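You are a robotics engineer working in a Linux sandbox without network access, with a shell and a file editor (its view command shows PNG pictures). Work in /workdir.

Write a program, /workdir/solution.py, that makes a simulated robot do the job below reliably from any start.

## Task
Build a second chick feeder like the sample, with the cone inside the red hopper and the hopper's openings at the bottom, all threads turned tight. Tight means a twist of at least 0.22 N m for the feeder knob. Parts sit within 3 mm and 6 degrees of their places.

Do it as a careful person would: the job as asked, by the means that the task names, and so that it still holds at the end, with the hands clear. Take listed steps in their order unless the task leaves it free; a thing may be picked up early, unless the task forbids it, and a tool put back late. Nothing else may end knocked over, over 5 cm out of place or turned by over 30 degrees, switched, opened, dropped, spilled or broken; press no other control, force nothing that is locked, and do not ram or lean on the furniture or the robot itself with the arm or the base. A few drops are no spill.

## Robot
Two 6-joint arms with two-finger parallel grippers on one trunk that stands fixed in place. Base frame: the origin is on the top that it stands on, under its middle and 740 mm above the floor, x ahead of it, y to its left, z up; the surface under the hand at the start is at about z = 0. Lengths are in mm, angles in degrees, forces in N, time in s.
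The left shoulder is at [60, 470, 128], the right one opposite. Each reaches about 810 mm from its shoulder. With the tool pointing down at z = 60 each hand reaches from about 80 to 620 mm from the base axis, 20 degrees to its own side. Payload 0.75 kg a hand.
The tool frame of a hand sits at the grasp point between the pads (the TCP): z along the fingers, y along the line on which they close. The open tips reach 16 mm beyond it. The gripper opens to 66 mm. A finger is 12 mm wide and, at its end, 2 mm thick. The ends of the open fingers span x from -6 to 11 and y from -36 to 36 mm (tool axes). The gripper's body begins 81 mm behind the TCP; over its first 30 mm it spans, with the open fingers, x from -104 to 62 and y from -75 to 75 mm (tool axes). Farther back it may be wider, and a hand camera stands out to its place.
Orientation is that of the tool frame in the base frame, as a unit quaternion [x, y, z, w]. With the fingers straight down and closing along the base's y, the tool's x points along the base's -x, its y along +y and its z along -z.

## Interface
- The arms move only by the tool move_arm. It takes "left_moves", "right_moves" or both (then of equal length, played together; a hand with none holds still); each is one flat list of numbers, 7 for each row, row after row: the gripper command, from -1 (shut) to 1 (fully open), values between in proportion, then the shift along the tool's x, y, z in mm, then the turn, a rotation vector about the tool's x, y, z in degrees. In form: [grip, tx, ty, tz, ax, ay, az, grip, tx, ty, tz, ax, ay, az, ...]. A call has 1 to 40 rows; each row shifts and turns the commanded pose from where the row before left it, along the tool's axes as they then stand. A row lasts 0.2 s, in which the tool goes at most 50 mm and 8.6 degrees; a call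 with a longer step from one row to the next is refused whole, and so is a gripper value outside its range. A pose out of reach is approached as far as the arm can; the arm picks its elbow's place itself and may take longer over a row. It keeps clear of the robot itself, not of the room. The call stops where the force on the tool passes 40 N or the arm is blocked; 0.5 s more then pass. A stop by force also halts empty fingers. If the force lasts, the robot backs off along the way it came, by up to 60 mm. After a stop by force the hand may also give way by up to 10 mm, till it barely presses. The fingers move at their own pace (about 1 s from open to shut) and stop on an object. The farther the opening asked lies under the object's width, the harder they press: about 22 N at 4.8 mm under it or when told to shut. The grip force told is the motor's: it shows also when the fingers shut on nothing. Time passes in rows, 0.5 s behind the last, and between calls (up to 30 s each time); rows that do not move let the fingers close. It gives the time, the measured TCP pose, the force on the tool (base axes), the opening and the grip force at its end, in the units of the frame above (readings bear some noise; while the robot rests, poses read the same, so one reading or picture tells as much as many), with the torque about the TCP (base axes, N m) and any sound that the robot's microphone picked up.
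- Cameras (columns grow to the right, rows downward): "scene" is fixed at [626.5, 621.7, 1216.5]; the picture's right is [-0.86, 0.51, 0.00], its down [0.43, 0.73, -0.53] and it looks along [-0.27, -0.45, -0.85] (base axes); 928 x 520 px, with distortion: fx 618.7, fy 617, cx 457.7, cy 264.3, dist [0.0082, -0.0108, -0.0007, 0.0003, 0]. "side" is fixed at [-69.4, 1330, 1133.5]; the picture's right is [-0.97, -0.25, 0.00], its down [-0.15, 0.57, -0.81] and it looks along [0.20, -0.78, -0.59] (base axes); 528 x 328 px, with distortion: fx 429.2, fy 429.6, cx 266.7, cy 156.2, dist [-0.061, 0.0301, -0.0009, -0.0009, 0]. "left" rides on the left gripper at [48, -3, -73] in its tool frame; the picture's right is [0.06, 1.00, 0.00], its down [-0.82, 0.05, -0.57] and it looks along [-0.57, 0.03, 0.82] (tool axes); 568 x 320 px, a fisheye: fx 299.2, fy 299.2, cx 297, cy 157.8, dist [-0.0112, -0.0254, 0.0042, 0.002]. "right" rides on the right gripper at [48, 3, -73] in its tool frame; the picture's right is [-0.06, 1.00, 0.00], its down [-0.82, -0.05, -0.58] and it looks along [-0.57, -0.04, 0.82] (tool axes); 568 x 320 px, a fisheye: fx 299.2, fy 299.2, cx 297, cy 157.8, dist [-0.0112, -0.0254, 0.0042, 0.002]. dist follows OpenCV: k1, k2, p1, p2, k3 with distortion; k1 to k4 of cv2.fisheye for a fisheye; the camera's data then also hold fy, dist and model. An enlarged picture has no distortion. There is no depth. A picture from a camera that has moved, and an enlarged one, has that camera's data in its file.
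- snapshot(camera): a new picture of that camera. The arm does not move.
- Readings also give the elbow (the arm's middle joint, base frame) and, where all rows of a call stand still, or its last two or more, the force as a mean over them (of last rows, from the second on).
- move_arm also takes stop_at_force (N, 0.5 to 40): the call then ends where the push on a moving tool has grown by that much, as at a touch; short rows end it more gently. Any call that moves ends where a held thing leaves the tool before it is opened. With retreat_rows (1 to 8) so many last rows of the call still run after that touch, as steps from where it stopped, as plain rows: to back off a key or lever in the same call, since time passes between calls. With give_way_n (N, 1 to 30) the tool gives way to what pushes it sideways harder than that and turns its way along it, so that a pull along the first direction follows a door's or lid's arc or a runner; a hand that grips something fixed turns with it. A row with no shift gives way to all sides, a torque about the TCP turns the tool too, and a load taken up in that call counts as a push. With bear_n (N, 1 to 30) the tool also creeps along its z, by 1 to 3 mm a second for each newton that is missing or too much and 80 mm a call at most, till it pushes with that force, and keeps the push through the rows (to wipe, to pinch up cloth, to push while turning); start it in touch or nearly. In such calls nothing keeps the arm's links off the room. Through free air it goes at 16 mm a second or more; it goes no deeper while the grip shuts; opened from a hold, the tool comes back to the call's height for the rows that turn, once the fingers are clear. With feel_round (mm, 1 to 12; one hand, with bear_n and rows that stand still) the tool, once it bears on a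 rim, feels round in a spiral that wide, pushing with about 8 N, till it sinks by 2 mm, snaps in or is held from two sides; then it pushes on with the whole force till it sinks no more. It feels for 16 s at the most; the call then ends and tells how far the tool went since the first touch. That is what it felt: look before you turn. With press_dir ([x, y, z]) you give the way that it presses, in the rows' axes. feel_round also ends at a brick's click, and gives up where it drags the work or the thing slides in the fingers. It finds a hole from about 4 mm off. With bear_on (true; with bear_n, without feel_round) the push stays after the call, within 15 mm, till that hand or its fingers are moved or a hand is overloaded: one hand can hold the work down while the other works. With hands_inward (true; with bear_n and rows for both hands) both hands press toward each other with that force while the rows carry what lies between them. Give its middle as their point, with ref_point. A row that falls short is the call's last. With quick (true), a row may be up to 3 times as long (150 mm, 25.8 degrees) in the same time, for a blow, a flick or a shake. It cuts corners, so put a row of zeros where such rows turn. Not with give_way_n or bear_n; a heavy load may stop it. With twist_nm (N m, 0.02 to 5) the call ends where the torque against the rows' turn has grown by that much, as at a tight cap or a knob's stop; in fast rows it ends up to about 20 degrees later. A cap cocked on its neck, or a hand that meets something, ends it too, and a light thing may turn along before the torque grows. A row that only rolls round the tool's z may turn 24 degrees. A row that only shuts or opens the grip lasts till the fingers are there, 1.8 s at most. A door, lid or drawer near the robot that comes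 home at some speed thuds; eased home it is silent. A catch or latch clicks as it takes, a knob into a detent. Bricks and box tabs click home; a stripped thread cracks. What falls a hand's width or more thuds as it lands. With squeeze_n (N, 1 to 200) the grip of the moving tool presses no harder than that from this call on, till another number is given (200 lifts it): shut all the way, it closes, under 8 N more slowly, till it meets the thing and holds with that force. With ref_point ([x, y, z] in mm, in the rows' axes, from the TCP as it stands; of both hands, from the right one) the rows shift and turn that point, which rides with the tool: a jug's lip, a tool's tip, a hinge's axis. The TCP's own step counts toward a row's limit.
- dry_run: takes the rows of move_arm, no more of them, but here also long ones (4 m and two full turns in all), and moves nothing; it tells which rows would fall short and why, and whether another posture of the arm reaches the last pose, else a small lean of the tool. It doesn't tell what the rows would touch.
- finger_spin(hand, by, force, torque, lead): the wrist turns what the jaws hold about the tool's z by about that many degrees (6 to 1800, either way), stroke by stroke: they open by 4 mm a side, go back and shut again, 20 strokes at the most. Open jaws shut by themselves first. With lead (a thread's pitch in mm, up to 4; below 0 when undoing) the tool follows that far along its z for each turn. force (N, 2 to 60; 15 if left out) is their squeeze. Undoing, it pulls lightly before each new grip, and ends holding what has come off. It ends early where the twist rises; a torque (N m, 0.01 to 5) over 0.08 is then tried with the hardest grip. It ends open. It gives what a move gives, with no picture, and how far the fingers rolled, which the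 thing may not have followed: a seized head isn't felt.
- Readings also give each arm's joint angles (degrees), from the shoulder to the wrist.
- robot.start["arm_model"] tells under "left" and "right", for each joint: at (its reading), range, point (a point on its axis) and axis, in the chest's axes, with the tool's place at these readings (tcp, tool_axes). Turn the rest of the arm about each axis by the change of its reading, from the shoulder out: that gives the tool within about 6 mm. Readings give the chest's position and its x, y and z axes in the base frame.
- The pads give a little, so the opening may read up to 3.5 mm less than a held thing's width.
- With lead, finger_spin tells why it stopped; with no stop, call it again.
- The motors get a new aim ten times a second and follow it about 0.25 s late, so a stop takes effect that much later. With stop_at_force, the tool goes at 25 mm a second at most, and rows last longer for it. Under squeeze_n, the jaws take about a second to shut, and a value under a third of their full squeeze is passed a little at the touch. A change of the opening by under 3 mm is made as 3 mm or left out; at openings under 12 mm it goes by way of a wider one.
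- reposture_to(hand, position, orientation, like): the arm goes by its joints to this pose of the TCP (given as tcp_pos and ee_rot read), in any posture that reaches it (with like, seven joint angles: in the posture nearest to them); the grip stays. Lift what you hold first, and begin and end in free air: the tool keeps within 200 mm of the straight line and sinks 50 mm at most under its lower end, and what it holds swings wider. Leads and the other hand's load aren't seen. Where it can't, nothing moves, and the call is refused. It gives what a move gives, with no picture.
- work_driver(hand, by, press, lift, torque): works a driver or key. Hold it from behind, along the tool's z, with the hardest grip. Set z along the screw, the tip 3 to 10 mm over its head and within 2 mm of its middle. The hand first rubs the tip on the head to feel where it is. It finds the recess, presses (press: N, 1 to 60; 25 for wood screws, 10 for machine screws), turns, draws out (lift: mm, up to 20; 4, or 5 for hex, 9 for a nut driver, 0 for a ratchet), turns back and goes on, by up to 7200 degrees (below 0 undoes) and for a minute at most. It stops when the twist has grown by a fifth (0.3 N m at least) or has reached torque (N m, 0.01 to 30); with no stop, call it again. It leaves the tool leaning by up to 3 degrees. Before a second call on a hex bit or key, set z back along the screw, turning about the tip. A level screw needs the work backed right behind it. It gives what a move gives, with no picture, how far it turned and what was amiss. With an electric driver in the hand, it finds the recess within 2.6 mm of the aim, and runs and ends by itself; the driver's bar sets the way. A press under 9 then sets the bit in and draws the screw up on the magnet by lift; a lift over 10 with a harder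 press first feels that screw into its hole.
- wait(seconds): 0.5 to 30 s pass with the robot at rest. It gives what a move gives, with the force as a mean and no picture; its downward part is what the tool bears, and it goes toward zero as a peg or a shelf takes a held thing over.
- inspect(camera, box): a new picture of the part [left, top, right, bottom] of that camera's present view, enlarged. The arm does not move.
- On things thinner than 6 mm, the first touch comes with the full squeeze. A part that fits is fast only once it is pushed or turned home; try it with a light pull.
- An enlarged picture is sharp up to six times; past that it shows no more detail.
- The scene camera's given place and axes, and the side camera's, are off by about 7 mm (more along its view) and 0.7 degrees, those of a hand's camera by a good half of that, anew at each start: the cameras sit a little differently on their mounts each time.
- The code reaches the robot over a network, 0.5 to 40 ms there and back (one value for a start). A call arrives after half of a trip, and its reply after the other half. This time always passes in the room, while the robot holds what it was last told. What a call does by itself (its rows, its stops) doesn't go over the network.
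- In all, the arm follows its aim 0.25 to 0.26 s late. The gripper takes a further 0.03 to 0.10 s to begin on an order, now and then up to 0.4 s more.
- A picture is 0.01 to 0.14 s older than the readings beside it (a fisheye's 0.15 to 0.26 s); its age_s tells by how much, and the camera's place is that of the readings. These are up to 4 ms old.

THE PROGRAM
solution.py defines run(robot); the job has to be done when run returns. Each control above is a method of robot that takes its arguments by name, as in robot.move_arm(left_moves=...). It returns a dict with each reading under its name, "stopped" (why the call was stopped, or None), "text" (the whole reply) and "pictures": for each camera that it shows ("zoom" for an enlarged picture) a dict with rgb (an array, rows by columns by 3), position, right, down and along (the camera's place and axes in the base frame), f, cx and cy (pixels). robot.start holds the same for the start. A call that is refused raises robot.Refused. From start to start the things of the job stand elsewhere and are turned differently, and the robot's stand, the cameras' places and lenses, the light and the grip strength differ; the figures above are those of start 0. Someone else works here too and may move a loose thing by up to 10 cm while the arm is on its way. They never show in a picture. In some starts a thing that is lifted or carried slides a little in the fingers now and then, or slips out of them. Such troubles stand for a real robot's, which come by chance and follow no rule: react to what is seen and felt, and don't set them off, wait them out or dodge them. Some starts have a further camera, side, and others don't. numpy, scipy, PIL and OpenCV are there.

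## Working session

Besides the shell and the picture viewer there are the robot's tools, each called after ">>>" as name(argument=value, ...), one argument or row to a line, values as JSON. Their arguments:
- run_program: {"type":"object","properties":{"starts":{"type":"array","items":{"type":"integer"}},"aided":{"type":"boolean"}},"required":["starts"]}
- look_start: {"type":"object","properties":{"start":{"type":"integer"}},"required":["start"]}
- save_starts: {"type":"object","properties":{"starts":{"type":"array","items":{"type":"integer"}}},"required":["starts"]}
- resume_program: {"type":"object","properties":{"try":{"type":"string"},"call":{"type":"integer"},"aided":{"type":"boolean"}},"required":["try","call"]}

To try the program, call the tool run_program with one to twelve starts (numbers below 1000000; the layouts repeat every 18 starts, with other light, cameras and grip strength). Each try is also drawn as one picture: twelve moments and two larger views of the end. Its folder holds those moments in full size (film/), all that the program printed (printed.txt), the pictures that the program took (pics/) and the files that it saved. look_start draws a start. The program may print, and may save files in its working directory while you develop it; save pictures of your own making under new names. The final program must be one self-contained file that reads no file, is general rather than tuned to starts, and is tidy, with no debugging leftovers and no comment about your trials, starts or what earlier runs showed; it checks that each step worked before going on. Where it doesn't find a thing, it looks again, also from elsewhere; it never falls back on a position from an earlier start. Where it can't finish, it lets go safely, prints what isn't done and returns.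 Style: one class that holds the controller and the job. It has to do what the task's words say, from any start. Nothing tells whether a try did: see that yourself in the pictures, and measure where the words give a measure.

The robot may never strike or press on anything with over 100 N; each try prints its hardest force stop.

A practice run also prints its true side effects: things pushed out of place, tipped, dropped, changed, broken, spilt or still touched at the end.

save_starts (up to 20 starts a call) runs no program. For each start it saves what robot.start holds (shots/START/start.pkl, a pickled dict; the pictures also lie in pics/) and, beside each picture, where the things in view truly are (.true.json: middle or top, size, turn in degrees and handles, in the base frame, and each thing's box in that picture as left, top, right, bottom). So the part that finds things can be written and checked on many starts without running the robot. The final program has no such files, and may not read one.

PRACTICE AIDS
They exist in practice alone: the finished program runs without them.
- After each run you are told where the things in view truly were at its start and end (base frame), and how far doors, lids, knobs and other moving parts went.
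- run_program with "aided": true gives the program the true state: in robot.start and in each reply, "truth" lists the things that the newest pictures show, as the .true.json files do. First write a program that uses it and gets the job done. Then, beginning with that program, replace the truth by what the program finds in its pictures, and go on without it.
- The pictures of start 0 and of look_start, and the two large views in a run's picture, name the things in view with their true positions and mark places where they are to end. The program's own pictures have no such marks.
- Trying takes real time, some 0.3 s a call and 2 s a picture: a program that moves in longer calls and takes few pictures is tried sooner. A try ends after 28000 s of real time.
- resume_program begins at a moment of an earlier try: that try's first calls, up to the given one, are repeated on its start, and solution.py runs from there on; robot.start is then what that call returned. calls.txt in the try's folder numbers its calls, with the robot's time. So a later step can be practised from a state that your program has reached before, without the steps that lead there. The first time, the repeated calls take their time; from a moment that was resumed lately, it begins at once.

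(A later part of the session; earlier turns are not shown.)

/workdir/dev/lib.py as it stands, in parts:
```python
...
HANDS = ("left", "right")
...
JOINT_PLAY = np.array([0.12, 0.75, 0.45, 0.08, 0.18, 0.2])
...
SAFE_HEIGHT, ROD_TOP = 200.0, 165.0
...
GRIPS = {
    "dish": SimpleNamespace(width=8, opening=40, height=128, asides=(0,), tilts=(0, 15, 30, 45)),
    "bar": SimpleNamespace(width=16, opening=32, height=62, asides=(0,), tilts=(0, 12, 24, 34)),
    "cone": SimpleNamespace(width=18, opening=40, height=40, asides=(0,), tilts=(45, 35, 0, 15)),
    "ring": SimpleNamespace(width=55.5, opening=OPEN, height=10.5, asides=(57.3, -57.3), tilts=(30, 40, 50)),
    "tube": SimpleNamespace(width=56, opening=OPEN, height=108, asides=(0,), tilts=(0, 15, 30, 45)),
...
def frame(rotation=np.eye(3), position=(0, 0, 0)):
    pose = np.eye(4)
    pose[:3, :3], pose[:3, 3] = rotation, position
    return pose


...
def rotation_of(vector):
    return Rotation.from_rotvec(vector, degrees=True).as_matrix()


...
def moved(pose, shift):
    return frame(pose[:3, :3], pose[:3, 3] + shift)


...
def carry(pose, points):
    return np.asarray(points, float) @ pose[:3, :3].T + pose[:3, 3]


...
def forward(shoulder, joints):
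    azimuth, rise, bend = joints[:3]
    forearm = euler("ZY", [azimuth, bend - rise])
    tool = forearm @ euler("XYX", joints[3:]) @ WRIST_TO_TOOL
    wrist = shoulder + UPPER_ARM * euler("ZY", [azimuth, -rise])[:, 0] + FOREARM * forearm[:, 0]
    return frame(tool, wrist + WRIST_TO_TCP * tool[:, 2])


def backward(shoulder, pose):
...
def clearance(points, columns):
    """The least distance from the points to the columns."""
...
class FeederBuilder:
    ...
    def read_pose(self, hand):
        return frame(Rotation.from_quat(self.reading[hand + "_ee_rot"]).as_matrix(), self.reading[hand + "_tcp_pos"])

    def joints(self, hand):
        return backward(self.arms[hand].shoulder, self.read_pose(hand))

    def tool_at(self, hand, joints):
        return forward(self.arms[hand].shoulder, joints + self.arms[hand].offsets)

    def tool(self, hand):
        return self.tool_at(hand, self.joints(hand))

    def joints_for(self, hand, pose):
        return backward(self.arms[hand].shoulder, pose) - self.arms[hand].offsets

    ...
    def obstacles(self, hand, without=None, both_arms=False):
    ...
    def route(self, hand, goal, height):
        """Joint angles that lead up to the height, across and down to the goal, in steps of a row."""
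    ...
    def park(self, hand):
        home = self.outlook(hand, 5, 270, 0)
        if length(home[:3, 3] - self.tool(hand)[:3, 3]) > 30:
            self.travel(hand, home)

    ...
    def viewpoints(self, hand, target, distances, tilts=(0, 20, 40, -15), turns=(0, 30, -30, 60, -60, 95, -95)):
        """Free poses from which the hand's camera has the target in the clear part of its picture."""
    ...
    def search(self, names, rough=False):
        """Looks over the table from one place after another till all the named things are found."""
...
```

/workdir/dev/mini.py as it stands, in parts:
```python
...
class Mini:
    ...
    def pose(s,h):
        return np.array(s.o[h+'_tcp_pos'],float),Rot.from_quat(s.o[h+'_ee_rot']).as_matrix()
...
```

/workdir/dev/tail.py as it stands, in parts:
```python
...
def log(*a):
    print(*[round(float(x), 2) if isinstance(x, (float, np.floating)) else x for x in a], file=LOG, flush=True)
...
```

```bash
cd /workdir; ls runs/028_start37 runs/028_start37/film; cat runs/028_start37/printed.txt | head -5; python3 - <<'E'
import pickle,glob
for s in range(18):
    d=pickle.load(open(f'shots/{s}/start.pkl','rb'))
    print(s,d['left_tcp_pos'],d['left_ee_rot'],d['right_tcp_pos'],d['right_ee_rot'],d['right_joint angles'])
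E
dev/L 028_start39 'install cone' 30
```

```text
runs/028_start37:
calls.txt
film
film.png
log.txt
pics
printed.txt
solution.py
state_1.pkl

runs/028_start37/film:
00_0s.png
01_0s.png
02_0s.png
03_5s.png
04_5s.png
05_5s.png
06_5s.png
07_5s.png
08_5s.png
09_5s.png
10_5s.png
11_5s.png
lf, *a, **k)
             ~^^^^^^^^^^^^^^^
  File "solution.py", line 938, in search
    self.park(OTHER[hand])
    ~~~~~~~~~^^^^^^^^^^^^^
0 [349.6, 41.9, 216.3] [0.003, 1.0, 0.008, -0.005] [301.1, -184.7, 290.8] [-0.003, 1.0, -0.004, -0.004] [49.8, 4.7, 0.0, 72.2, 0.0, 103.9, 49.5]
1 [318.4, 271.0, 246.0] [0.001, 1.0, 0.005, -0.005] [288.0, -13.9, 216.2] [-0.002, 1.0, -0.008, -0.004] [63.4, 36.1, 0.0, 38.4, 0.1, 106.6, 63.2]
2 [321.7, 143.9, 217.7] [0.002, 1.0, 0.007, -0.005] [320.9, -146.2, 217.5] [-0.002, 1.0, -0.007, -0.004] [51.1, 11.7, 0.0, 76.8, -0.1, 92.5, 50.9]
3 [345.6, 66.9, 216.9] [0.004, 1.0, 0.007, -0.005] [338.1, -244.4, 218.7] [-0.002, 1.0, -0.004, -0.005] [39.1, 0.3, 0.0, 91.5, 0.0, 89.0, 38.9]
4 [317.8, 153.3, 251.6] [0.003, 1.0, 0.006, -0.004] [279.7, -69.6, 261.9] [-0.002, 1.0, -0.007, -0.003] [61.3, 22.7, 0.0, 51.9, 0.0, 106.3, 61.1]
5 [333.2, 252.7, 276.9] [0.002, 1.0, 0.005, -0.005] [338.4, -96.2, 217.2] [-0.003, 1.0, -0.006, -0.004] [53.3, 22.8, 0.0, 60.4, 0.0, 97.6, 53.0]
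6 [285.2, 209.5, 287.8] [0.002, 1.0, 0.005, -0.004] [284.0, -47.5, 217.1] [-0.002, 1.0, -0.007, -0.005] [62.0, 26.0, 0.0, 55.3, 0.2, 99.7, 61.8]
7 [305.7, 175.8, 274.7] [0.002, 1.0, 0.005, -0.005] [349.2, -48.5, 216.4] [-0.002, 1.0, -0.007, -0.006] [55.5, 36.6, 0.0, 37.4, 0.1, 107.1, 55.3]
8 [343.4, 74.5, 216.6] [0.004, 1.0, 0.007, -0.006] [313.3, -162.0, 255.3] [-0.003, 1.0, -0.006, -0.006] [50.5, 8.8, 0.0, 73.6, 0.1, 98.6, 50.2]
9 [304.3, 179.5, 262.9] [0.002, 1.0, 0.006, -0.006] [349.4, -48.2, 215.9] [-0.002, 1.0, -0.008, -0.005] [55.5, 36.8, 0.0, 37.2, 0.1, 107.2, 55.3]
10 [341.8, 83.2, 216.8] [0.004, 1.0, 0.006, -0.005] [347.6, -230.7, 218.3] [-0.003, 1.0, -0.005, -0.006] [39.8, 3.4, 0.0, 87.7, 0.0, 89.8, 39.5]
11 [327.6, 130.4, 258.9] [0.003, 1.0, 0.006, -0.005] [331.2, -121.3, 217.4] [-0.002, 1.0, -0.006, -0.004] [52.1, 17.2, 0.0, 69.0, 0.0, 94.8, 51.9]
12 [397.3, 267.3, 217.8] [0.002, 1.0, 0.004, -0.007] [340.6, -89.5, 216.4] [-0.002, 1.0, -0.007, -0.004] [53.6, 24.5, 0.0, 57.9, 0.0, 98.6, 53.3]
13 [394.8, 470.7, 202.5] [0.0, 1.0, 0.0, -0.008] [323.6, -447.8, 307.6] [-0.001, 1.0, 0.0, -0.007] [4.7, -15.5, 0.0, 91.2, 0.1, 105.2, 4.6]
14 [360.0, 290.3, 218.4] [0.002, 1.0, 0.004, -0.006] [337.6, -101.0, 217.1] [-0.003, 1.0, -0.007, -0.005] [53.1, 21.9, 0.0, 61.9, 0.0, 97.2, 52.7]
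15 [293.3, 197.8, 283.3] [0.002, 1.0, 0.006, -0.005] [343.3, -81.0, 217.0] [-0.002, 1.0, -0.006, -0.005] [53.9, 26.8, 0.0, 54.0, 0.1, 100.1, 53.7]
16 [359.6, 212.0, 218.0] [0.003, 1.0, 0.005, -0.006] [341.2, -87.9, 217.1] [-0.002, 1.0, -0.006, -0.005] [53.6, 25.0, 0.0, 56.9, 0.1, 99.1, 53.3]
17 [361.1, 208.6, 217.8] [0.003, 1.0, 0.006, -0.006] [339.4, -94.8, 216.8] [-0.002, 1.0, -0.007, -0.005] [53.3, 23.3, 0.0, 59.7, 0.0, 98.0, 53.1]
[101 t199] install cone
[101 t199] pick right dish [283. -93. 0.] [0. 0. 137.] 59.35
 fit38 dish 0.88 n525 [283.8 -93. 0.1] yaw 111.6 lean 0.2 d [0.5 0. 0.1]
 fit39 dish 0.89 n512 [283.8 -92.8 -0.] yaw 111.6 lean 0.2 d [-0. 0.2 -0.1]
[107 t208] advance right [284. -93. 137.] 8 
 -> 0.4 tool [283.6 -92.2 137.4] F [0.5 0.9 1.8] w 39.6
 -> None tool [283.5 -93.5 138.2] F [0.7 -0.8 -5.7] w 6.9 part [283. -94.2 2.5] yaw 59.3 lean 0.4
[119 t223] put_down right 73.96
[120 t228] advance right [188. -25. 136.] 
 -> -0.1 tool [190.1 -22.7 135.6] F [0.5 -0.2 3.9] w 6.9 part [191.3 -22.1 -0.1] yaw 73.8 lean 0.5
[127 t236] calibrate right 4
 fit40 dish 0.90 n389 [190. -23. -0.2] yaw 126.2 lean 0.1 d [2.2 1.8 -0.2]
 fit41 dish 0.85 n405 [190. -23.3 -0.1] yaw 126.3 lean 0.2 d [-0.1 -0.5 -0.1]
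 RAISED calibrate the right hand has no free way
 RAISED install the right hand has no free way
[131 t244] recover cone
[131 t244] install cone
[131 t244] plan cone [190. -23. 10.]
 -> left tilt 45.0 aside 0.0 short 0 merit 20.58 head -71.61
[131 t244] pick left cone [426. 145. -2.] [-6. 0. 46.] -71.61 0
 fit42 cone 0.95 n183 [426.1 146.4 0.9] yaw 150.9 lean 0.1 d [-0.1 1.6 3.3]
 fit43 cone 0.96 n182 [426.3 146.5 0.7] yaw 150.9 lean 0.2 d [0.2 0.1 -0.1]
[138 t262] advance left [424. 153. 47.] 8 
 -> 0.1 tool [423.9 152.7 47.] F [-1.9 1.1 1.4] w 39.6
 -> None tool [425. 153.3 79.9] F [0.8 -0.6 -2.6] w 16.1 part [427.4 147.3 33.8] yaw -71.2 lean 0.3
[146 t273] mate left [0. 0. 10.]
 fit44 cone 0.99 n186 [28. 0.1 37.1] yaw -179.9 lean 134.8 d [-0.2 0.1 -0.]
 fit45 dish 0.89 n261 [189.4 -23.5 1.4] yaw 126.5 lean 0.1 d [-0.6 -0.2 1.4]
[151 t283] advance left [191. -17. 213.] 
 -> -0.4 tool [191.2 -16.7 212.9] F [0. -0.3 1.9] w 16.1 part [189.5 -23.2 167.] yaw -105.1 lean 0.2
```

View /workdir/runs/028_start37/film.png

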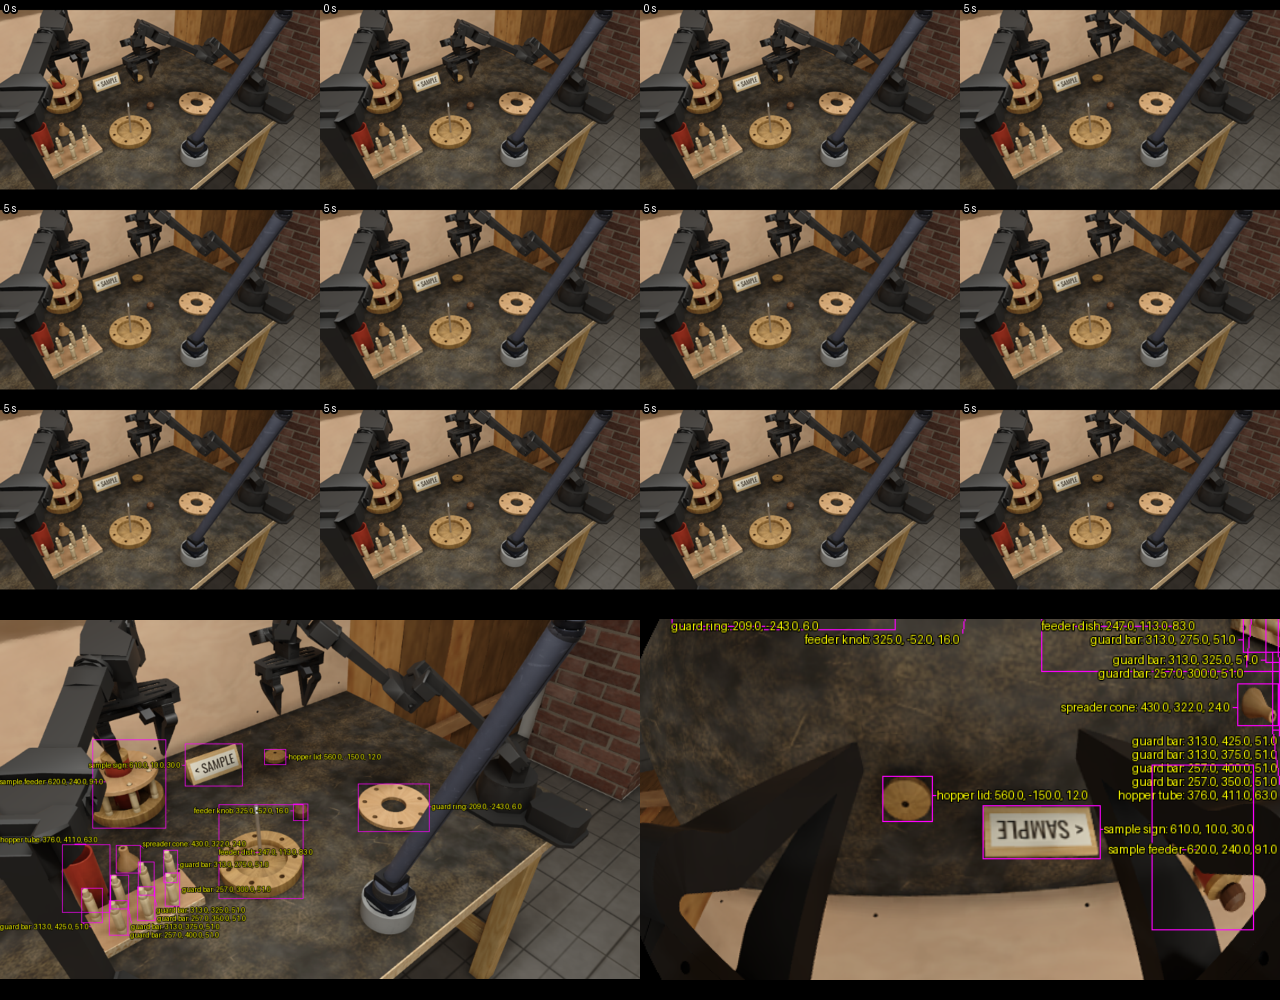

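```bash
cd /workdir; cat > dev/p1.py <<'E'
import sys,pickle; sys.path.insert(0,'dev')
from lib import *
np.set_printoptions(suppress=True,precision=1,linewidth=200)
d=pickle.load(open('shots/1/start.pkl','rb'))
class R:
    start=d
    def move_arm(s,**k):
        print(len(k['right_moves'])//7); s.rows=np.reshape(k['right_moves'],(-1,7)); raise SystemExit
r=R(); b=FeederBuilder(r)
print(b.joints('right'))
try: b.park('right')
except SystemExit: pass
T=b.read_pose('right')
for i,row in enumerate(r.rows):
    T=T@frame(rotation_of(row[4:]),row[1:4]); print(i+1,T[:3,3],backward(b.arms['right'].shoulder,T))
st=pickle.load(open('runs/028_start37/state_1.pkl','rb')); print(st['arms']['right'].aim, forward(st['arms']['right'].shoulder,st['arms']['right'].aim)[:3,3])
print(d['arm_model']['right']['range'])
E
python3 dev/p1.py; ls runs/028_start37/pics
```

```text
[ 63.5  42.8  27.3  -0.  106.5  63.2]
20
1 [308.9 -40.9 232.6] [ 59.9  46.5  30.5  -0.  106.8  59.3]
2 [327.8 -66.4 244.1] [ 56.5  49.4  33.3  -0.  107.   55.6]
3 [344.2 -92.9 254.9] [ 53.   52.4  36.   -0.  107.1  51.9]
4 [ 358.  -120.3  265.1] [ 49.6  55.3  38.8  -0.  107.2  48.2]
5 [ 369.4 -148.3  274.6] [ 46.1  58.2  41.5  -0.  107.3  44.4]
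6 [ 378.1 -176.6  283.4] [ 42.7  61.2  44.2  -0.  107.5  40.7]
7 [ 384.3 -205.1  291.6] [ 39.3  64.1  47.   -0.  107.6  37. ]
8 [ 388.  -233.4  299. ] [ 35.8  67.   49.7  -0.  107.7  33.3]
9 [ 389.3 -261.3  305.7] [ 32.4  70.   52.5  -0.  107.9  29.6]
10 [ 388.2 -288.7  311.6] [ 29.   72.9  55.2  -0.  108.   25.8]
11 [ 384.8 -315.2  316.8] [ 25.5  75.8  57.9  -0.  108.1  22.1]
12 [ 379.2 -340.7  321.2] [ 22.1  78.7  60.7  -0.  108.3  18.4]
13 [ 371.7 -365.   324.8] [ 18.6  81.7  63.4  -0.  108.4  14.7]
14 [ 362.4 -388.   327.6] [ 15.2  84.6  66.1  -0.  108.5  11. ]
15 [ 351.4 -409.5  329.6] [ 11.8  87.5  68.9  -0.  108.6   7.2]
16 [ 338.9 -429.3  330.9] [  8.3  90.5  71.6  -0.  108.8   3.5]
17 [ 330.8 -440.4  331.2] [  6.3  92.2  73.3  -0.  108.9   1.3]
18 [ 326.9 -445.4  331.3] [  5.3  93.   74.   -0.  108.9   0.2]
19 [ 325.1 -447.5  331.3] [  4.9  93.4  74.4   0.  108.9  -0.2]
20 [ 325.1 -447.5  331.3] [  4.9  93.4  74.4   0.  108.9  -0.2]
[ 50.9  38.5   9.8   0.1 117.   50.2] [380.2 -74.9 262.8]
[[-175.0, 175.0], [-104.0, 70.0], [0.0, 0.0], [2.0, 178.0], [-175.0, 175.0], [-105.0, 126.0], [-175.0, 175.0]]
000_left.json
000_left.png
000_right.json
000_right.png
000_scene.json
000_scene.png
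000_side.json
000_side.png
```

>>> save_starts(
  starts=[37,41],
)

```text
shots/37: start.pkl, pics/000_scene.true.json, pics/000_right.true.json, pics/000_left.true.json, pics/000_side.true.json
shots/41: start.pkl, pics/000_scene.true.json, pics/000_right.true.json, pics/000_left.true.json, pics/000_side.true.json
```

```bash
cd /workdir; sed -i "s#shots/1/#shots/37/#" dev/p1.py; python3 dev/p1.py
```

```text
[ 64.5  30.2   3.8  -0.  117.3  64.3]
21
1 [311.9 -15.1 234.2] [ 61.   34.5   8.2  -0.  116.6  60.6]
2 [332.5 -38.6 247.1] [ 57.7  37.9  12.1  -0.  116.2  57. ]
3 [350.7 -63.7 259.3] [ 54.4  41.4  15.9  -0.  115.7  53.4]
4 [366.4 -90.1 270.8] [ 51.1  44.9  19.8  -0.  115.2  49.8]
5 [ 379.5 -117.5  281.5] [ 47.8  48.3  23.7  -0.  114.7  46.3]
6 [ 389.9 -145.7  291.3] [ 44.5  51.8  27.6  -0.  114.3  42.7]
7 [ 397.7 -174.3  300.3] [ 41.2  55.3  31.5  -0.  113.8  39.1]
8 [ 402.7 -203.2  308.3] [ 37.9  58.7  35.4  -0.  113.3  35.5]
9 [ 405.1 -231.9  315.4] [ 34.6  62.2  39.3  -0.  112.8  32. ]
10 [ 405.  -260.3  321.4] [ 31.3  65.7  43.2  -0.  112.3  28.4]
11 [ 402.3 -288.   326.5] [ 28.   69.1  47.1  -0.  111.9  24.8]
12 [ 397.2 -315.   330.5] [ 24.7  72.6  51.   -0.  111.4  21.2]
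13 [ 389.9 -340.8  333.4] [ 21.4  76.1  54.9  -0.  110.9  17.7]
14 [ 380.5 -365.3  335.2] [ 18.1  79.5  58.8  -0.  110.4  14.1]
15 [ 369.2 -388.4  335.9] [ 14.8  83.   62.7  -0.  110.   10.5]
16 [ 356.3 -409.8  335.5] [ 11.5  86.5  66.6  -0.  109.5   6.9]
17 [ 341.9 -429.5  333.9] [  8.2  89.9  70.5  -0.  109.    3.4]
18 [ 332.6 -440.4  332.5] [  6.2  92.   72.8  -0.  108.7   1.2]
19 [ 328.1 -445.2  331.7] [  5.3  93.   73.9  -0.  108.6   0.2]
20 [ 326.2 -447.3  331.3] [  4.9  93.4  74.4   0.  108.5  -0.2]
21 [ 326.2 -447.3  331.3] [  4.9  93.4  74.4   0.  108.5  -0.2]
[ 50.9  38.5   9.8   0.1 117.   50.2] [380.2 -74.9 262.8]
[[-175.0, 175.0], [-104.0, 70.0], [0.0, 0.0], [2.0, 178.0], [-175.0, 175.0], [-105.0, 126.0], [-175.0, 175.0]]
```

```bash
cd /workdir; python3 - <<'E'
import pickle,sys; sys.path.insert(0,'dev')
from lib import *
np.set_printoptions(suppress=True,precision=1,linewidth=200)
for s in (37,41,1,7,9,13):
    d=pickle.load(open(f'shots/{s}/start.pkl','rb'))
    class R: start=d
    b=FeederBuilder(R())
    for h in HANDS: print(s,h,d[h+'_tcp_pos'],d[h+'_joint angles'],b.joints(h), b.arms[h].shoulder)
E
grep -n "reposture" -r dev/*.py | head; ls runs/028_start41/*.pkl runs/028_start39/*.pkl
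```

```text
37 left [317.2, 273.1, 309.8] [37.5, -4.3, 0.0, 79.3, -0.1, 105.8, 37.3] [-37.4  83.1  68.    0.  105.8 -37.3] [ 60.  470.  128.1]
37 right [288.6, 8.1, 215.8] [64.4, 50.6, 0.0, 10.9, 0.1, 119.4, 64.3] [ 64.5  30.2   3.8  -0.  117.3  64.3] [  60.  -470.   128.1]
41 left [360.5, 209.4, 217.7] [40.9, 8.0, 0.0, 81.8, 0.0, 91.1, 40.7] [-40.9  70.7  70.5   0.1  91.2 -40.7] [ 59.7 469.8 127.9]
41 right [348.8, -51.4, 216.5] [55.4, 35.5, 0.0, 39.4, 0.1, 106.2, 55.0] [ 55.4  43.2  28.    0.  106.2  55. ] [  59.7 -470.2  127.9]
1 left [318.4, 271.0, 246.0] [37.6, -5.7, 0.0, 93.2, -0.1, 93.4, 37.4] [-37.7  84.6  82.    0.1  93.4 -37.6] [ 60.2 469.9 128. ]
1 right [288.0, -13.9, 216.2] [63.4, 36.1, 0.0, 38.4, 0.1, 106.6, 63.2] [ 63.5  42.8  27.3  -0.  106.5  63.2] [  60.2 -470.1  128. ]
7 left [305.7, 175.8, 274.7] [50.1, 6.2, 0.0, 73.4, 0.2, 101.4, 49.8] [-50.1  72.7  62.2  -0.1 101.3 -49.9] [ 60.  470.  127.9]
7 right [349.2, -48.5, 216.4] [55.5, 36.6, 0.0, 37.4, 0.1, 107.1, 55.3] [ 55.5  42.3  26.3   0.1 107.   55.3] [  60.  -470.   127.9]
9 left [304.3, 179.5, 262.9] [49.9, 5.0, 0.0, 77.1, 0.1, 98.8, 49.7] [-49.9  73.8  65.9  -0.1  98.8 -49.7] [ 60.1 469.8 128.1]
9 right [349.4, -48.2, 215.9] [55.5, 36.8, 0.0, 37.2, 0.1, 107.2, 55.3] [ 55.6  42.1  26.1  -0.  107.1  55.3] [  60.1 -470.2  128.1]
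13 left [394.8, 470.7, 202.5] [-0.2, -3.8, 0.0, 99.4, 0.0, 85.4, -0.2] [ 0.1 82.6 88.2  0.  85.3  0.1] [ 60.  470.  128.2]
13 right [323.6, -447.8, 307.6] [4.7, -15.5, 0.0, 91.2, 0.1, 105.2, 4.6] [  4.8  94.4  80.    0.1 105.1   4.7] [  60.  -470.   128.2]
runs/028_start39/state_101.pkl
runs/028_start39/state_131.pkl
runs/028_start39/state_146.pkl
runs/028_start39/state_184.pkl
runs/028_start39/state_202.pkl
runs/028_start39/state_221.pkl
runs/028_start39/state_239.pkl
runs/028_start39/state_263.pkl
runs/028_start39/state_280.pkl
runs/028_start39/state_302.pkl
runs/028_start39/state_320.pkl
runs/028_start39/state_368.pkl
runs/028_start39/state_385.pkl
runs/028_start39/state_409.pkl
runs/028_start39/state_426.pkl
runs/028_start39/state_446.pkl
runs/028_start39/state_463.pkl
runs/028_start39/state_482.pkl
runs/028_start39/state_497.pkl
runs/028_start39/state_523.pkl
runs/028_start39/state_539.pkl
runs/028_start39/state_577.pkl
runs/028_start39/state_592.pkl
runs/028_start39/state_619.pkl
runs/028_start39/state_635.pkl
runs/028_start39/state_647.pkl
runs/028_start39/state_773.pkl
runs/028_start41/state_35.pkl
```

```bash
cd /workdir; cat > dev/off.py <<'E'
import sys,pickle; sys.path.insert(0,'/workdir/dev')
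from lib import *
np.set_printoptions(suppress=True,precision=1,linewidth=200)
def load(p):
    b=FeederBuilder.__new__(FeederBuilder); b.__dict__.update(pickle.load(open(p,'rb')))
    b.reading={}
    for h,a in b.arms.items():
        T=forward(a.shoulder,a.aim-a.sag-a.sense*JOINT_PLAY)
        b.reading[h+'_tcp_pos']=T[:3,3]; b.reading[h+'_ee_rot']=Rotation.from_matrix(T[:3,:3]).as_quat(); b.reading[h+'_grip_width']=a.opening if not a.held else GRIPS[a.held.name].width-2
    return b
E
cat > dev/p2.py <<'E'
from off import *
for p in ('runs/028_start41/state_35.pkl','runs/028_start39/state_131.pkl'):
    b=load(p); hand='right'
    print(b.joints(hand), b.tool(hand)[:3,3], b.tool('left')[:3,3])
    dish = b.things["dish"][:3, 3] + (0, 0, 40)
    poses = [pose for pose in b.viewpoints(hand, dish, (300, 380, 480), turns=(0, 40, -40, 80, -80, 125, -125)) if pose[2, 3] > SAFE_HEIGHT + 25]
    hull, columns, start = b.hull(hand), b.obstacles(hand, both_arms=True), b.tool(hand)
    for goal in poses:
        high = SAFE_HEIGHT - min(carry(moved(pose, -pose[:3, 3]), hull)[:, 2].min() for pose in (start, goal))
        rooms=[min(clearance(carry(b.tool_at(hand, j), hull), columns) for j in b.route(hand,goal,h)) for h in (high,high+40,high+90)]
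        if max(rooms)<10:
            path=b.route(hand,goal,high); k=np.argmin([clearance(carry(b.tool_at(hand, j), hull), columns) for j in path]); T=b.tool_at(hand,path[k])
            c=columns[np.argmin([clearance(carry(T,hull),[c]) for c in columns])]
            print(goal[:3,3], b.joints_for(hand,goal), np.array(rooms), T[:3,3], np.array(c))
E
cd dev; sed -i 's#runs/#../runs/#g' p2.py; python3 p2.py
```

```text
[  8.7  75.3  80.6  41.7  92.5 -97.3] [ 398.5 -282.   244.6] [325.2 453.7 333.7]
[ -3.1 -96.3 244.7] [118.7  77.4  82.7 -39.   91.5  98. ] [ 1.4  1.  -1. ] [  60.  -100.7  244.4] [  0   0  24  75 900]
[ 79.   43.2  22.5   2.1 113.2 136.1] [147.5  24.5 243.3] [332.9 444.1 324.2]
[  39.7 -128.7  271.9] [103.3  87.6  82.8 -16.8  89.9  75.1] [-15.6 -15.3  -7. ] [ 57.6 -71.1 278.8] [  0   0  24  75 900]
[ -14.9 -165.1  347.4] [115.3  87.4  67.7 -18.6 107.7  81.2] [-21.  -22.5 -10.8] [ 41.6 -46.7 308.4] [  0   0  24  75 900]
[ -89.8 -215.2  243.6] [143.5  86.9  94.2 -35.3  99.2 115.6] [-23.3 -23.4 -23.8] [ 19.  -27.5 251.3] [  0   0  24  75 900]
```

```bash
cd /workdir; cat > dev/stat.py <<'E'
import sys,glob,re
for d in sorted(glob.glob('/workdir/runs/'+sys.argv[1]+'*')):
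    L=open(d+'/log.txt').read().split('\n'); out=[]; cur=''; seats=[]; tw=[]; ent={}
    for i,l in enumerate(L):
        m=re.match(r'\[(\d+) t\d+\] (\w+) ?(.*)',l)
        if m:
            call=m[1]
            if m[2]=='install': cur=m[3].split()[0]
            if m[2] in('restage','put_down','put_aside','stand_up'): out.append(f'{m[2]}:{cur}@{call}')
            if m[2]=='mate': mate=call; ent[mate]=[cur,0]
            if m[2]=='seat': mate=None
            if m[2]=='advance' and 'mate' in dir() and mate: ent[mate][1]+=1
            if m[2]=='plan' and i+1<len(L) and 'tilt' in L[i+1]:
                w=L[i+1].split(); 
                if cur!='bar' or float(w[3])>0: out.append(f'{cur}/{w[1][0]}{float(w[3]):.0f}'+(f's{w[7]}' if w[7]!='0' else ''))
        if re.match(r'\s+fit\d+',l) and re.search(r'lean 1[2-8]\d',l):
            v=[float(x) for x in re.search(r'd \[(.*)\]',l)[1].split()]; s=float(l.split()[2])
            if max(map(abs,v))>2.5 or s<0.7: out.append(f'HOLD:{cur}@{call}{v}s{s}')
        if 'RAISED' in l and 'RAISED' not in L[i-1]: out.append('!'+l.split('RAISED')[1].strip()+'@'+call)
        if 'STOPPED' in l and 'twist' not in l and 'torque' not in l: out.append('STOP:'+l.split('move_arm')[-1][:60]+'@'+call)
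        if 'TEXT' in l: out.append(l.strip()[:60])
        if '-> check_seat' in l: seats.append(float(l.split()[-1]))
        if '-> twist_home' in l: tw.append(float(l.split()[-1]))
    out+=[f'tries:{v[0]}@{k}x{v[1]//2}' for k,v in ent.items() if v[1]>2]
    print(d[-12:],' '.join(out),'\n    seats',' '.join(f'{s:.1f}' for s in seats),'twist',tw,'regrips',sum('] regrip' in l for l in L), L[-2][:9])
E
python3 dev/stat.py 028
```

```text
/028_start36 put_down:cone@82 cone/l45 bar/l34 ring/r40 HOLD:ring@447[0.3, 2.9, -0.6]s0.86 tube/l30 lid/r30 restage:knob@563 put_down:knob@578 knob/l0 
    seats 0.1 0.3 0.4 0.6 -0.6 -0.5 0.4 0.1 0.8 -1.3 -0.8 -2.3 twist [0.42] regrips 9 calls 739
/028_start37 STOP: stopped in row 21 (right hand): the arm was blocked; the co@0 !search the right hand met something on its way@0 
    seats  twist [] regrips 0 calls 1 c
/028_start38 cone/l45 bar/l12 bar/l24 ring/r50 tube/l30 lid/r30 restage:knob@530 put_down:knob@545 knob/l0 !regrip the knob isn't between the fingers@626 !recover dropped knob@630 
    seats 1.2 -0.1 -0.1 0.2 -0.2 0.1 -0.3 -0.5 1.1 -2.2 -0.9 twist [] regrips 4 calls 633
/028_start39 put_down:cone@119 !calibrate the right hand has no free way@127 cone/l45 TEXT 162 heard: thud bar/r24 ring/r40 tube/l15 lid/r0 knob/r0 tries:bar@320x3 
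    seats 1.9 -0.0 0.5 0.9 -1.6 0.8 0.5 0.5 0.1 0.1 -0.6 -2.1 twist [0.45] regrips 9 calls 773
/028_start40 cone/l45 bar/l12 bar/l12 ring/r40 HOLD:ring@450[-1.8, 1.7, 2.8]s0.91 tube/l30 HOLD:tube@490[1.8, 0.2, 5.0]s0.93 lid/r0 knob/l0 
    seats 0.1 -0.0 0.2 -0.2 1.7 0.3 -0.6 -0.2 0.8 -0.9 -0.7 -2.3 twist [0.42] regrips 9 calls 722
/028_start41 !calibrate the right hand has no free way@25 
    seats  twist [] regrips 0 calls 35 
/028_start42 cone/l45 ring/r40 tube/l15 lid/l0 restage:knob@573 put_down:knob@588 knob/l0 
    seats -0.1 0.2 0.6 0.1 0.4 -0.3 -0.3 -0.0 2.3 -0.0 -0.9 -1.8 twist [0.48] regrips 10 calls 747
/028_start43 put_down:cone@88 cone/l35 HOLD:bar@355[-0.3, 1.3, -1.1]s0.68 HOLD:bar@363[2.4, -0.0, 4.0]s0.59 ring/r40 tube/l15 lid/r30 restage:knob@597 put_down:knob@612 knob/l0 tries:bar@302x2 tries:bar@355x2 
    seats 0.2 0.8 0.6 1.0 0.2 0.5 -0.5 0.2 3.4 -0.3 -0.3 -2.8 twist [0.44] regrips 8 calls 775
/028_start44 cone/l45 bar/r34 bar/r34 bar/l24 bar/l24 ring/r40 !pick the ring isn't where it was@403 ring/r50 tube/l30 lid/r15 knob/r0 
    seats -0.3 1.2 0.1 0.2 0.2 0.1 0.2 -0.3 0.7 0.3 -0.6 -1.6 twist [0.41] regrips 9 calls 706
/028_start45 put_down:cone@88 cone/l45 bar/l12 bar/l12 ring/r50 tube/l30 lid/l15 restage:knob@603 put_down:knob@619 knob/r0 HOLD:knob@647[-5.8, 0.7, -0.4]s0.91 
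    seats -0.3 -0.1 -1.0 2.0 0.2 0.5 0.2 0.3 1.8 -0.5 -1.1 -2.2 twist [0.41] regrips 10 calls 781
/028_start46 put_down:cone@96 cone/l45 bar/r34 bar/l24 ring/r50 HOLD:ring@480[-1.2, 0.4, -0.5]s0.54 tube/l30 lid/r0 knob/r0 tries:bar@311x2 tries:knob@617x2 
    seats -0.2 -0.1 -0.1 -0.6 -0.5 0.2 0.0 -0.5 1.6 -0.5 -0.4 -2.0 twist [0.41] regrips 8 calls 761
/028_start47 cone/l45 ring/r40 tube/l15 lid/r30 restage:knob@564 put_down:knob@580 knob/l0 !regrip the knob isn't between the fingers@667 !recover dropped knob@671 
    seats -0.4 0.1 0.3 0.4 -0.0 -0.6 -0.4 0.1 1.8 -0.7 0.5 twist [] regrips 6 calls 674
```

```bash
cd /workdir; dev/L 028_start39 '^\[146 ' 22; echo; dev/L 028_start40 '^\[4[34]. .*pick' 45 | grep -v '^\[.*advance'; echo; dev/L 028_start45 '^\[647 ' 12
```

```text
[146 t273] mate left [0. 0. 10.]
 fit44 cone 0.99 n186 [28. 0.1 37.1] yaw -179.9 lean 134.8 d [-0.2 0.1 -0.]
 fit45 dish 0.89 n261 [189.4 -23.5 1.4] yaw 126.5 lean 0.1 d [-0.6 -0.2 1.4]
[151 t283] advance left [191. -17. 213.] 
 -> -0.4 tool [191.2 -16.7 212.9] F [0. -0.3 1.9] w 16.1 part [189.5 -23.2 167.] yaw -105.1 lean 0.2
[155 t287] advance left [191. -17. 206.] 
 -> 0.3 tool [191.3 -16.3 206.6] F [0.1 -0.1 1.1] w 16.1 part [189.7 -22.8 160.7] yaw -105.1 lean 0.2
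[157 t289] seat left [191. -17. 58.]
[157 t289] advance left [191. -17. 58.] 10
 TEXT 162 heard: thud
 -> 99.7 tool [191. -20.1 157.4] F [-1.2 4.8 11.5] w 6.9 part [189.2 -27.7 111.6] yaw -105.2 lean 1.5
[168 t301] advance left [191. -17. 58.] 10
 -> 99.0 tool [191.2 -20.2 156.5] F [0. 7.8 18.5] w 6.9 part [189.3 -28.6 110.9] yaw -105.0 lean 2.5
[174 t307] advance left [191. -17. 58.] 10
 -> 95.6 tool [191.1 -20.5 152.9] F [0.3 2.8 21.3] w 6.9 part [189.3 -29.9 107.5] yaw -104.9 lean 3.7
 -> None tool [191.3 -19.8 148.8] F [-0.3 0.1 18.1] w 6.9 part [189.2 -28.7 103.3] yaw -104.2 lean 3.1
[183 t318] check_seat left cone [0. 0. 10.]
 fit46 cone 0.68 n103 [190.4 -24.9 13.8] yaw 126.5 lean 0.3 d [1. -1.5 1.9]
 -> check_seat 1.91
[184 t318] install bar
[184 t318] plan bar [202. -91. 13.]
 -> right tilt 24.0 aside 0.0 short 0 merit 20.62 head 70.87

[434 t632] pick right ring [259. -293. 0.] [-6. 57. 17.] 26.54 0
 fit82 ring 0.86 n390 [261.5 -292.2 1.1] yaw 116.6 lean 0.2 d [2.4 1.3 0.9]
 fit83 ring 0.84 n299 [261.4 -292.1 0.5] yaw 116.5 lean 0.3 d [-0.1 0.1 -0.6]
 -> 0.4 tool [231.2 -242.1 19.3] F [-14. -14.1 24.4] w 65.9
 -> None tool [234. -243.1 52.5] F [1. -0.5 -4.1] w 55.9 part [262.1 -294.4 33.4] yaw 116.0 lean 0.4
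[450 t663] mate right [0. 0. 90.]
 fit84 ring 0.91 n149 [8.4 -56.8 18.6] yaw 90.0 lean 143.0 d [-1.8 1.7 2.8]
[453 t674] watch right
 fit85 bar+cone+dish 0.73 n890 [219. -7.8 0.2] yaw 109.8 lean 0.1 d [0.4 -0.1 0.5]
 fit86 ring 0.80 n178 [212.9 -4.2 175.4] yaw 162.8 lean 2.4 d [-0.6 -1.7 -0.3]
[458 t681] watch right
 fit87 bar+cone+dish 0.76 n659 [219.1 -7.9 0.6] yaw 109.7 lean 0.1 d [0.1 -0.1 0.4]
 fit88 ring 0.73 n312 [219.6 -6.7 120.2] yaw 161.1 lean 0.1 d [0. 0.1 0.1]
 -> 0.3 tool [163.9 7.7 127.6] F [0.3 -0.7 0.3] w 55.6 part [218.5 -8.2 107.9] yaw 161.1 lean 0.2
 -> 0.2 tool [164. 7.8 120.5] F [0.3 -0.1 0.2] w 55.6 part [218.7 -8.1 100.9] yaw 161.2 lean 0.1
[466 t687] seat right [164. 8. 110.]
 -> 0.7 tool [163.7 9.6 110.8] F [0.4 0.3 6.3] w 55.6 part [218.7 -5.6 91.4] yaw 161.8 lean 0.7
 -> None tool [163.7 9.6 110.8] F [0.4 0.3 6.3] w 55.6 part [218.7 -5.6 91.4] yaw 161.8 lean 0.7
[474 t696] check_seat right ring [0. 0. 90.]
 fit89 ring 0.84 n268 [218.9 -5.3 91.5] yaw 109.6 lean 0.1 d [-0.2 2.6 0.8]
 -> check_seat 0.84
[475 t696] install tube
[475 t696] plan tube [219. -8. 11.]
 -> left tilt 30.0 aside 0.0 short 0 merit 17.24 head -20.15
[475 t696] pick left tube [420. 338. -0.] [-4. 0. 116.] -20.15 0
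 fit90 tube 0.86 n200 [421.1 337.3 -0.5] yaw 162.0 lean 0.4 d [1.4 -0.9 -0.5]
 fit91 tube 0.90 n204 [421.8 337.1 -0.6] yaw 161.4 lean 0.4 d [0.7 -0.3 -0.1]
 -> -0.7 tool [416.6 338.4 113.8] F [-2.1 0.7 -0.5] w 65.9
 -> None tool [420.3 337.8 156.] F [0.5 -0.6 -3.7] w 54.6 part [426.9 335.6 40.8] yaw -20.3 lean 1.3
[490 t719] mate left [0. 0. 10.]
 fit92 tube 0.93 n222 [55.5 0.7 107.1] yaw 180.0 lean 149.9 d [1.8 0.2 5.]
 fit93 bar+cone+dish+ring 0.72 n388 [220.1 -6.7 0.9] yaw 109.9 lean 0.2 d [1. 1.1 0.3]
 -> -0.5 tool [220.1 -1.1 223.9] F [-0.2 0. 0.9] w 54.6 part [221. -6.3 103.4] yaw -71.3 lean 0.5
 -> 0.5 tool [219.9 -0.5 217.9] F [0.2 -0.3 0.4] w 54.6 part [220.7 -5.7 97.4] yaw -71.1 lean 0.5
[503 t747] seat left [218. -1. 132.]
 -> 73.5 tool [220.5 -3.2 205.4] F [-0.1 0.5 7.8] w 54.6 part [222.1 -10.4 84.9] yaw -71.3 lean 0.8

[647 t963] mate right [0. 0. 151.]
 fit113 knob 0.91 n212 [-6.6 0.4 23.9] yaw -179.7 lean 179.6 d [-5.8 0.7 -0.4]
 fit114 bar+cone+dish+lid+ring+tube 0.69 n363 [224.1 -4.1 0.3] yaw 108.4 lean 0.6 d [-0.3 1.7 0.4]
[652 t972] advance right [222. -12. 190.] 
 -> 0.4 tool [222. -12.1 190.6] F [3. 5.5 2.7] w 30.6 part [224. -5.9 166.7] yaw 70.5 lean 0.2
[656 t976] advance right [222. -12. 183.] 
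 -> -0.4 tool [222.1 -11.6 182.8] F [2.4 7.4 1.9] w 30.6 part [224.1 -5.4 159.] yaw 70.6 lean 0.2
[659 t979] seat right [222. -12. 175.]
[659 t979] advance right [222. -12. 175.] 
 -> 5.9 tool [221.7 -12.2 181.] F [2.1 5.3 5.1] w 30.6 part [223.8 -5.7 157.2] yaw 70.7 lean 0.8
 -> None tool [221.7 -12.2 181.] F [2.1 5.3 5.1] w 30.6 part [223.8 -5.7 157.2] yaw 70.7 lean 0.8
[662 t982] tighten right
```

```bash
cd /workdir; cat > dev/pk.py <<'E'
import sys,glob,re,collections
import numpy as np
R=collections.defaultdict(list); S=collections.defaultdict(list)
for d in sorted(glob.glob('/workdir/runs/'+sys.argv[1]+'*')):
    L=open(d+'/log.txt').read().split('\n'); st=None
    for i,l in enumerate(L):
        m=re.match(r'\[(\d+) t\d+\] (\w+) ?(.*)',l)
        if m and m[2]=='pick': st=m[3].split()[1]; cur=st
        if m and m[2]=='seat': seat=[]
        k=re.search(r'-> (\S+) tool .* F \[(.*?)\]',l)
        if k:
            F=np.linalg.norm([float(x) for x in k[2].split()])
            if st: R[st].append(f'{F:.0f}'); st=None
            elif F>12: S[cur].append(f'{d[-2:]}:{F:.0f}')
for k,v in R.items(): print('pick',k,' '.join(v))
for k,v in S.items(): print('other',k,' '.join(v))
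E
python3 dev/pk.py 028; grep -h -A4 'pick .* ring' runs/028*/log.txt | grep -e '->' | cut -c1-110
```

```text
pick dish 1 2 3 2 2
pick cone 2 3 3 3 2 1 3 2 1 2
pick bar 2 2 2 1 3 2 2 2 1 1 2 2 3 2 5 2 2 2 2 2 1 1 1 2 3 2 2 2 2 2 2 3 1 2 2 2 1 3 2 2 2 2 6 8 3 1 1 1 2 2 2 2 2 2 2 1 6 3 2 3 1 2 2 2 1 2 2 2 2 3
pick ring 21 8 27 31 2 2 16 7 14 22
pick tube 3 2 1 2 3 2 2 1 2 1
pick lid 3 3 2 1 1 5 2 2 3 1
pick knob 2 1 2 1 2 6 2 2 7 2 1 7 2 1 2 1
other bar 36:12 36:12 38:13 38:13 39:13 39:13 42:13 42:13 43:14 43:14 43:13 45:15 45:15 45:15 45:14 45:14 46:13 46:13
other knob 36:14 38:14 43:15
other cone 39:13 39:20 39:21 39:18
other lid 47:16 47:19 47:19
    -> 2.2 tool [ 166.7 -221.9   19.5] F [ -7.3 -13.1  15.1] w 64.5
    -> 0.7 tool [ 342.6 -296.3   18.2] F [-4.5 -2.1  6.3] w 65.9
    -> 1.6 tool [ 261.2 -302.9   19.1] F [-15.4  -2.7  22.1] w 66.0
    -> 0.4 tool [ 231.2 -242.1   19.3] F [-14.  -14.1  24.4] w 65.9
    -> 0.6 tool [ 392.7 -237.    17.8] F [-1.1 -0.9  1.9] w 66.1
    -> 0.4 tool [ 262.3 -209.3   17.7] F [-0.8 -2.   0.9] w 66.0
    -> 0.2 tool [ 242.5 -235.9   18.3] F [-5.1 -9.7 11.6] w 65.8
    -> 0.6 tool [ 317.3 -202.    17.9] F [-4.4 -2.7  4.3] w 65.8
    -> 0.8 tool [ 239.8 -254.3   18.2] F [-7.  -3.1 11.2] w 66.0
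    -> 0.7 tool [ 138.9 -197.2   18.9] F [ -8.9 -10.   17.5] w 66.0
```

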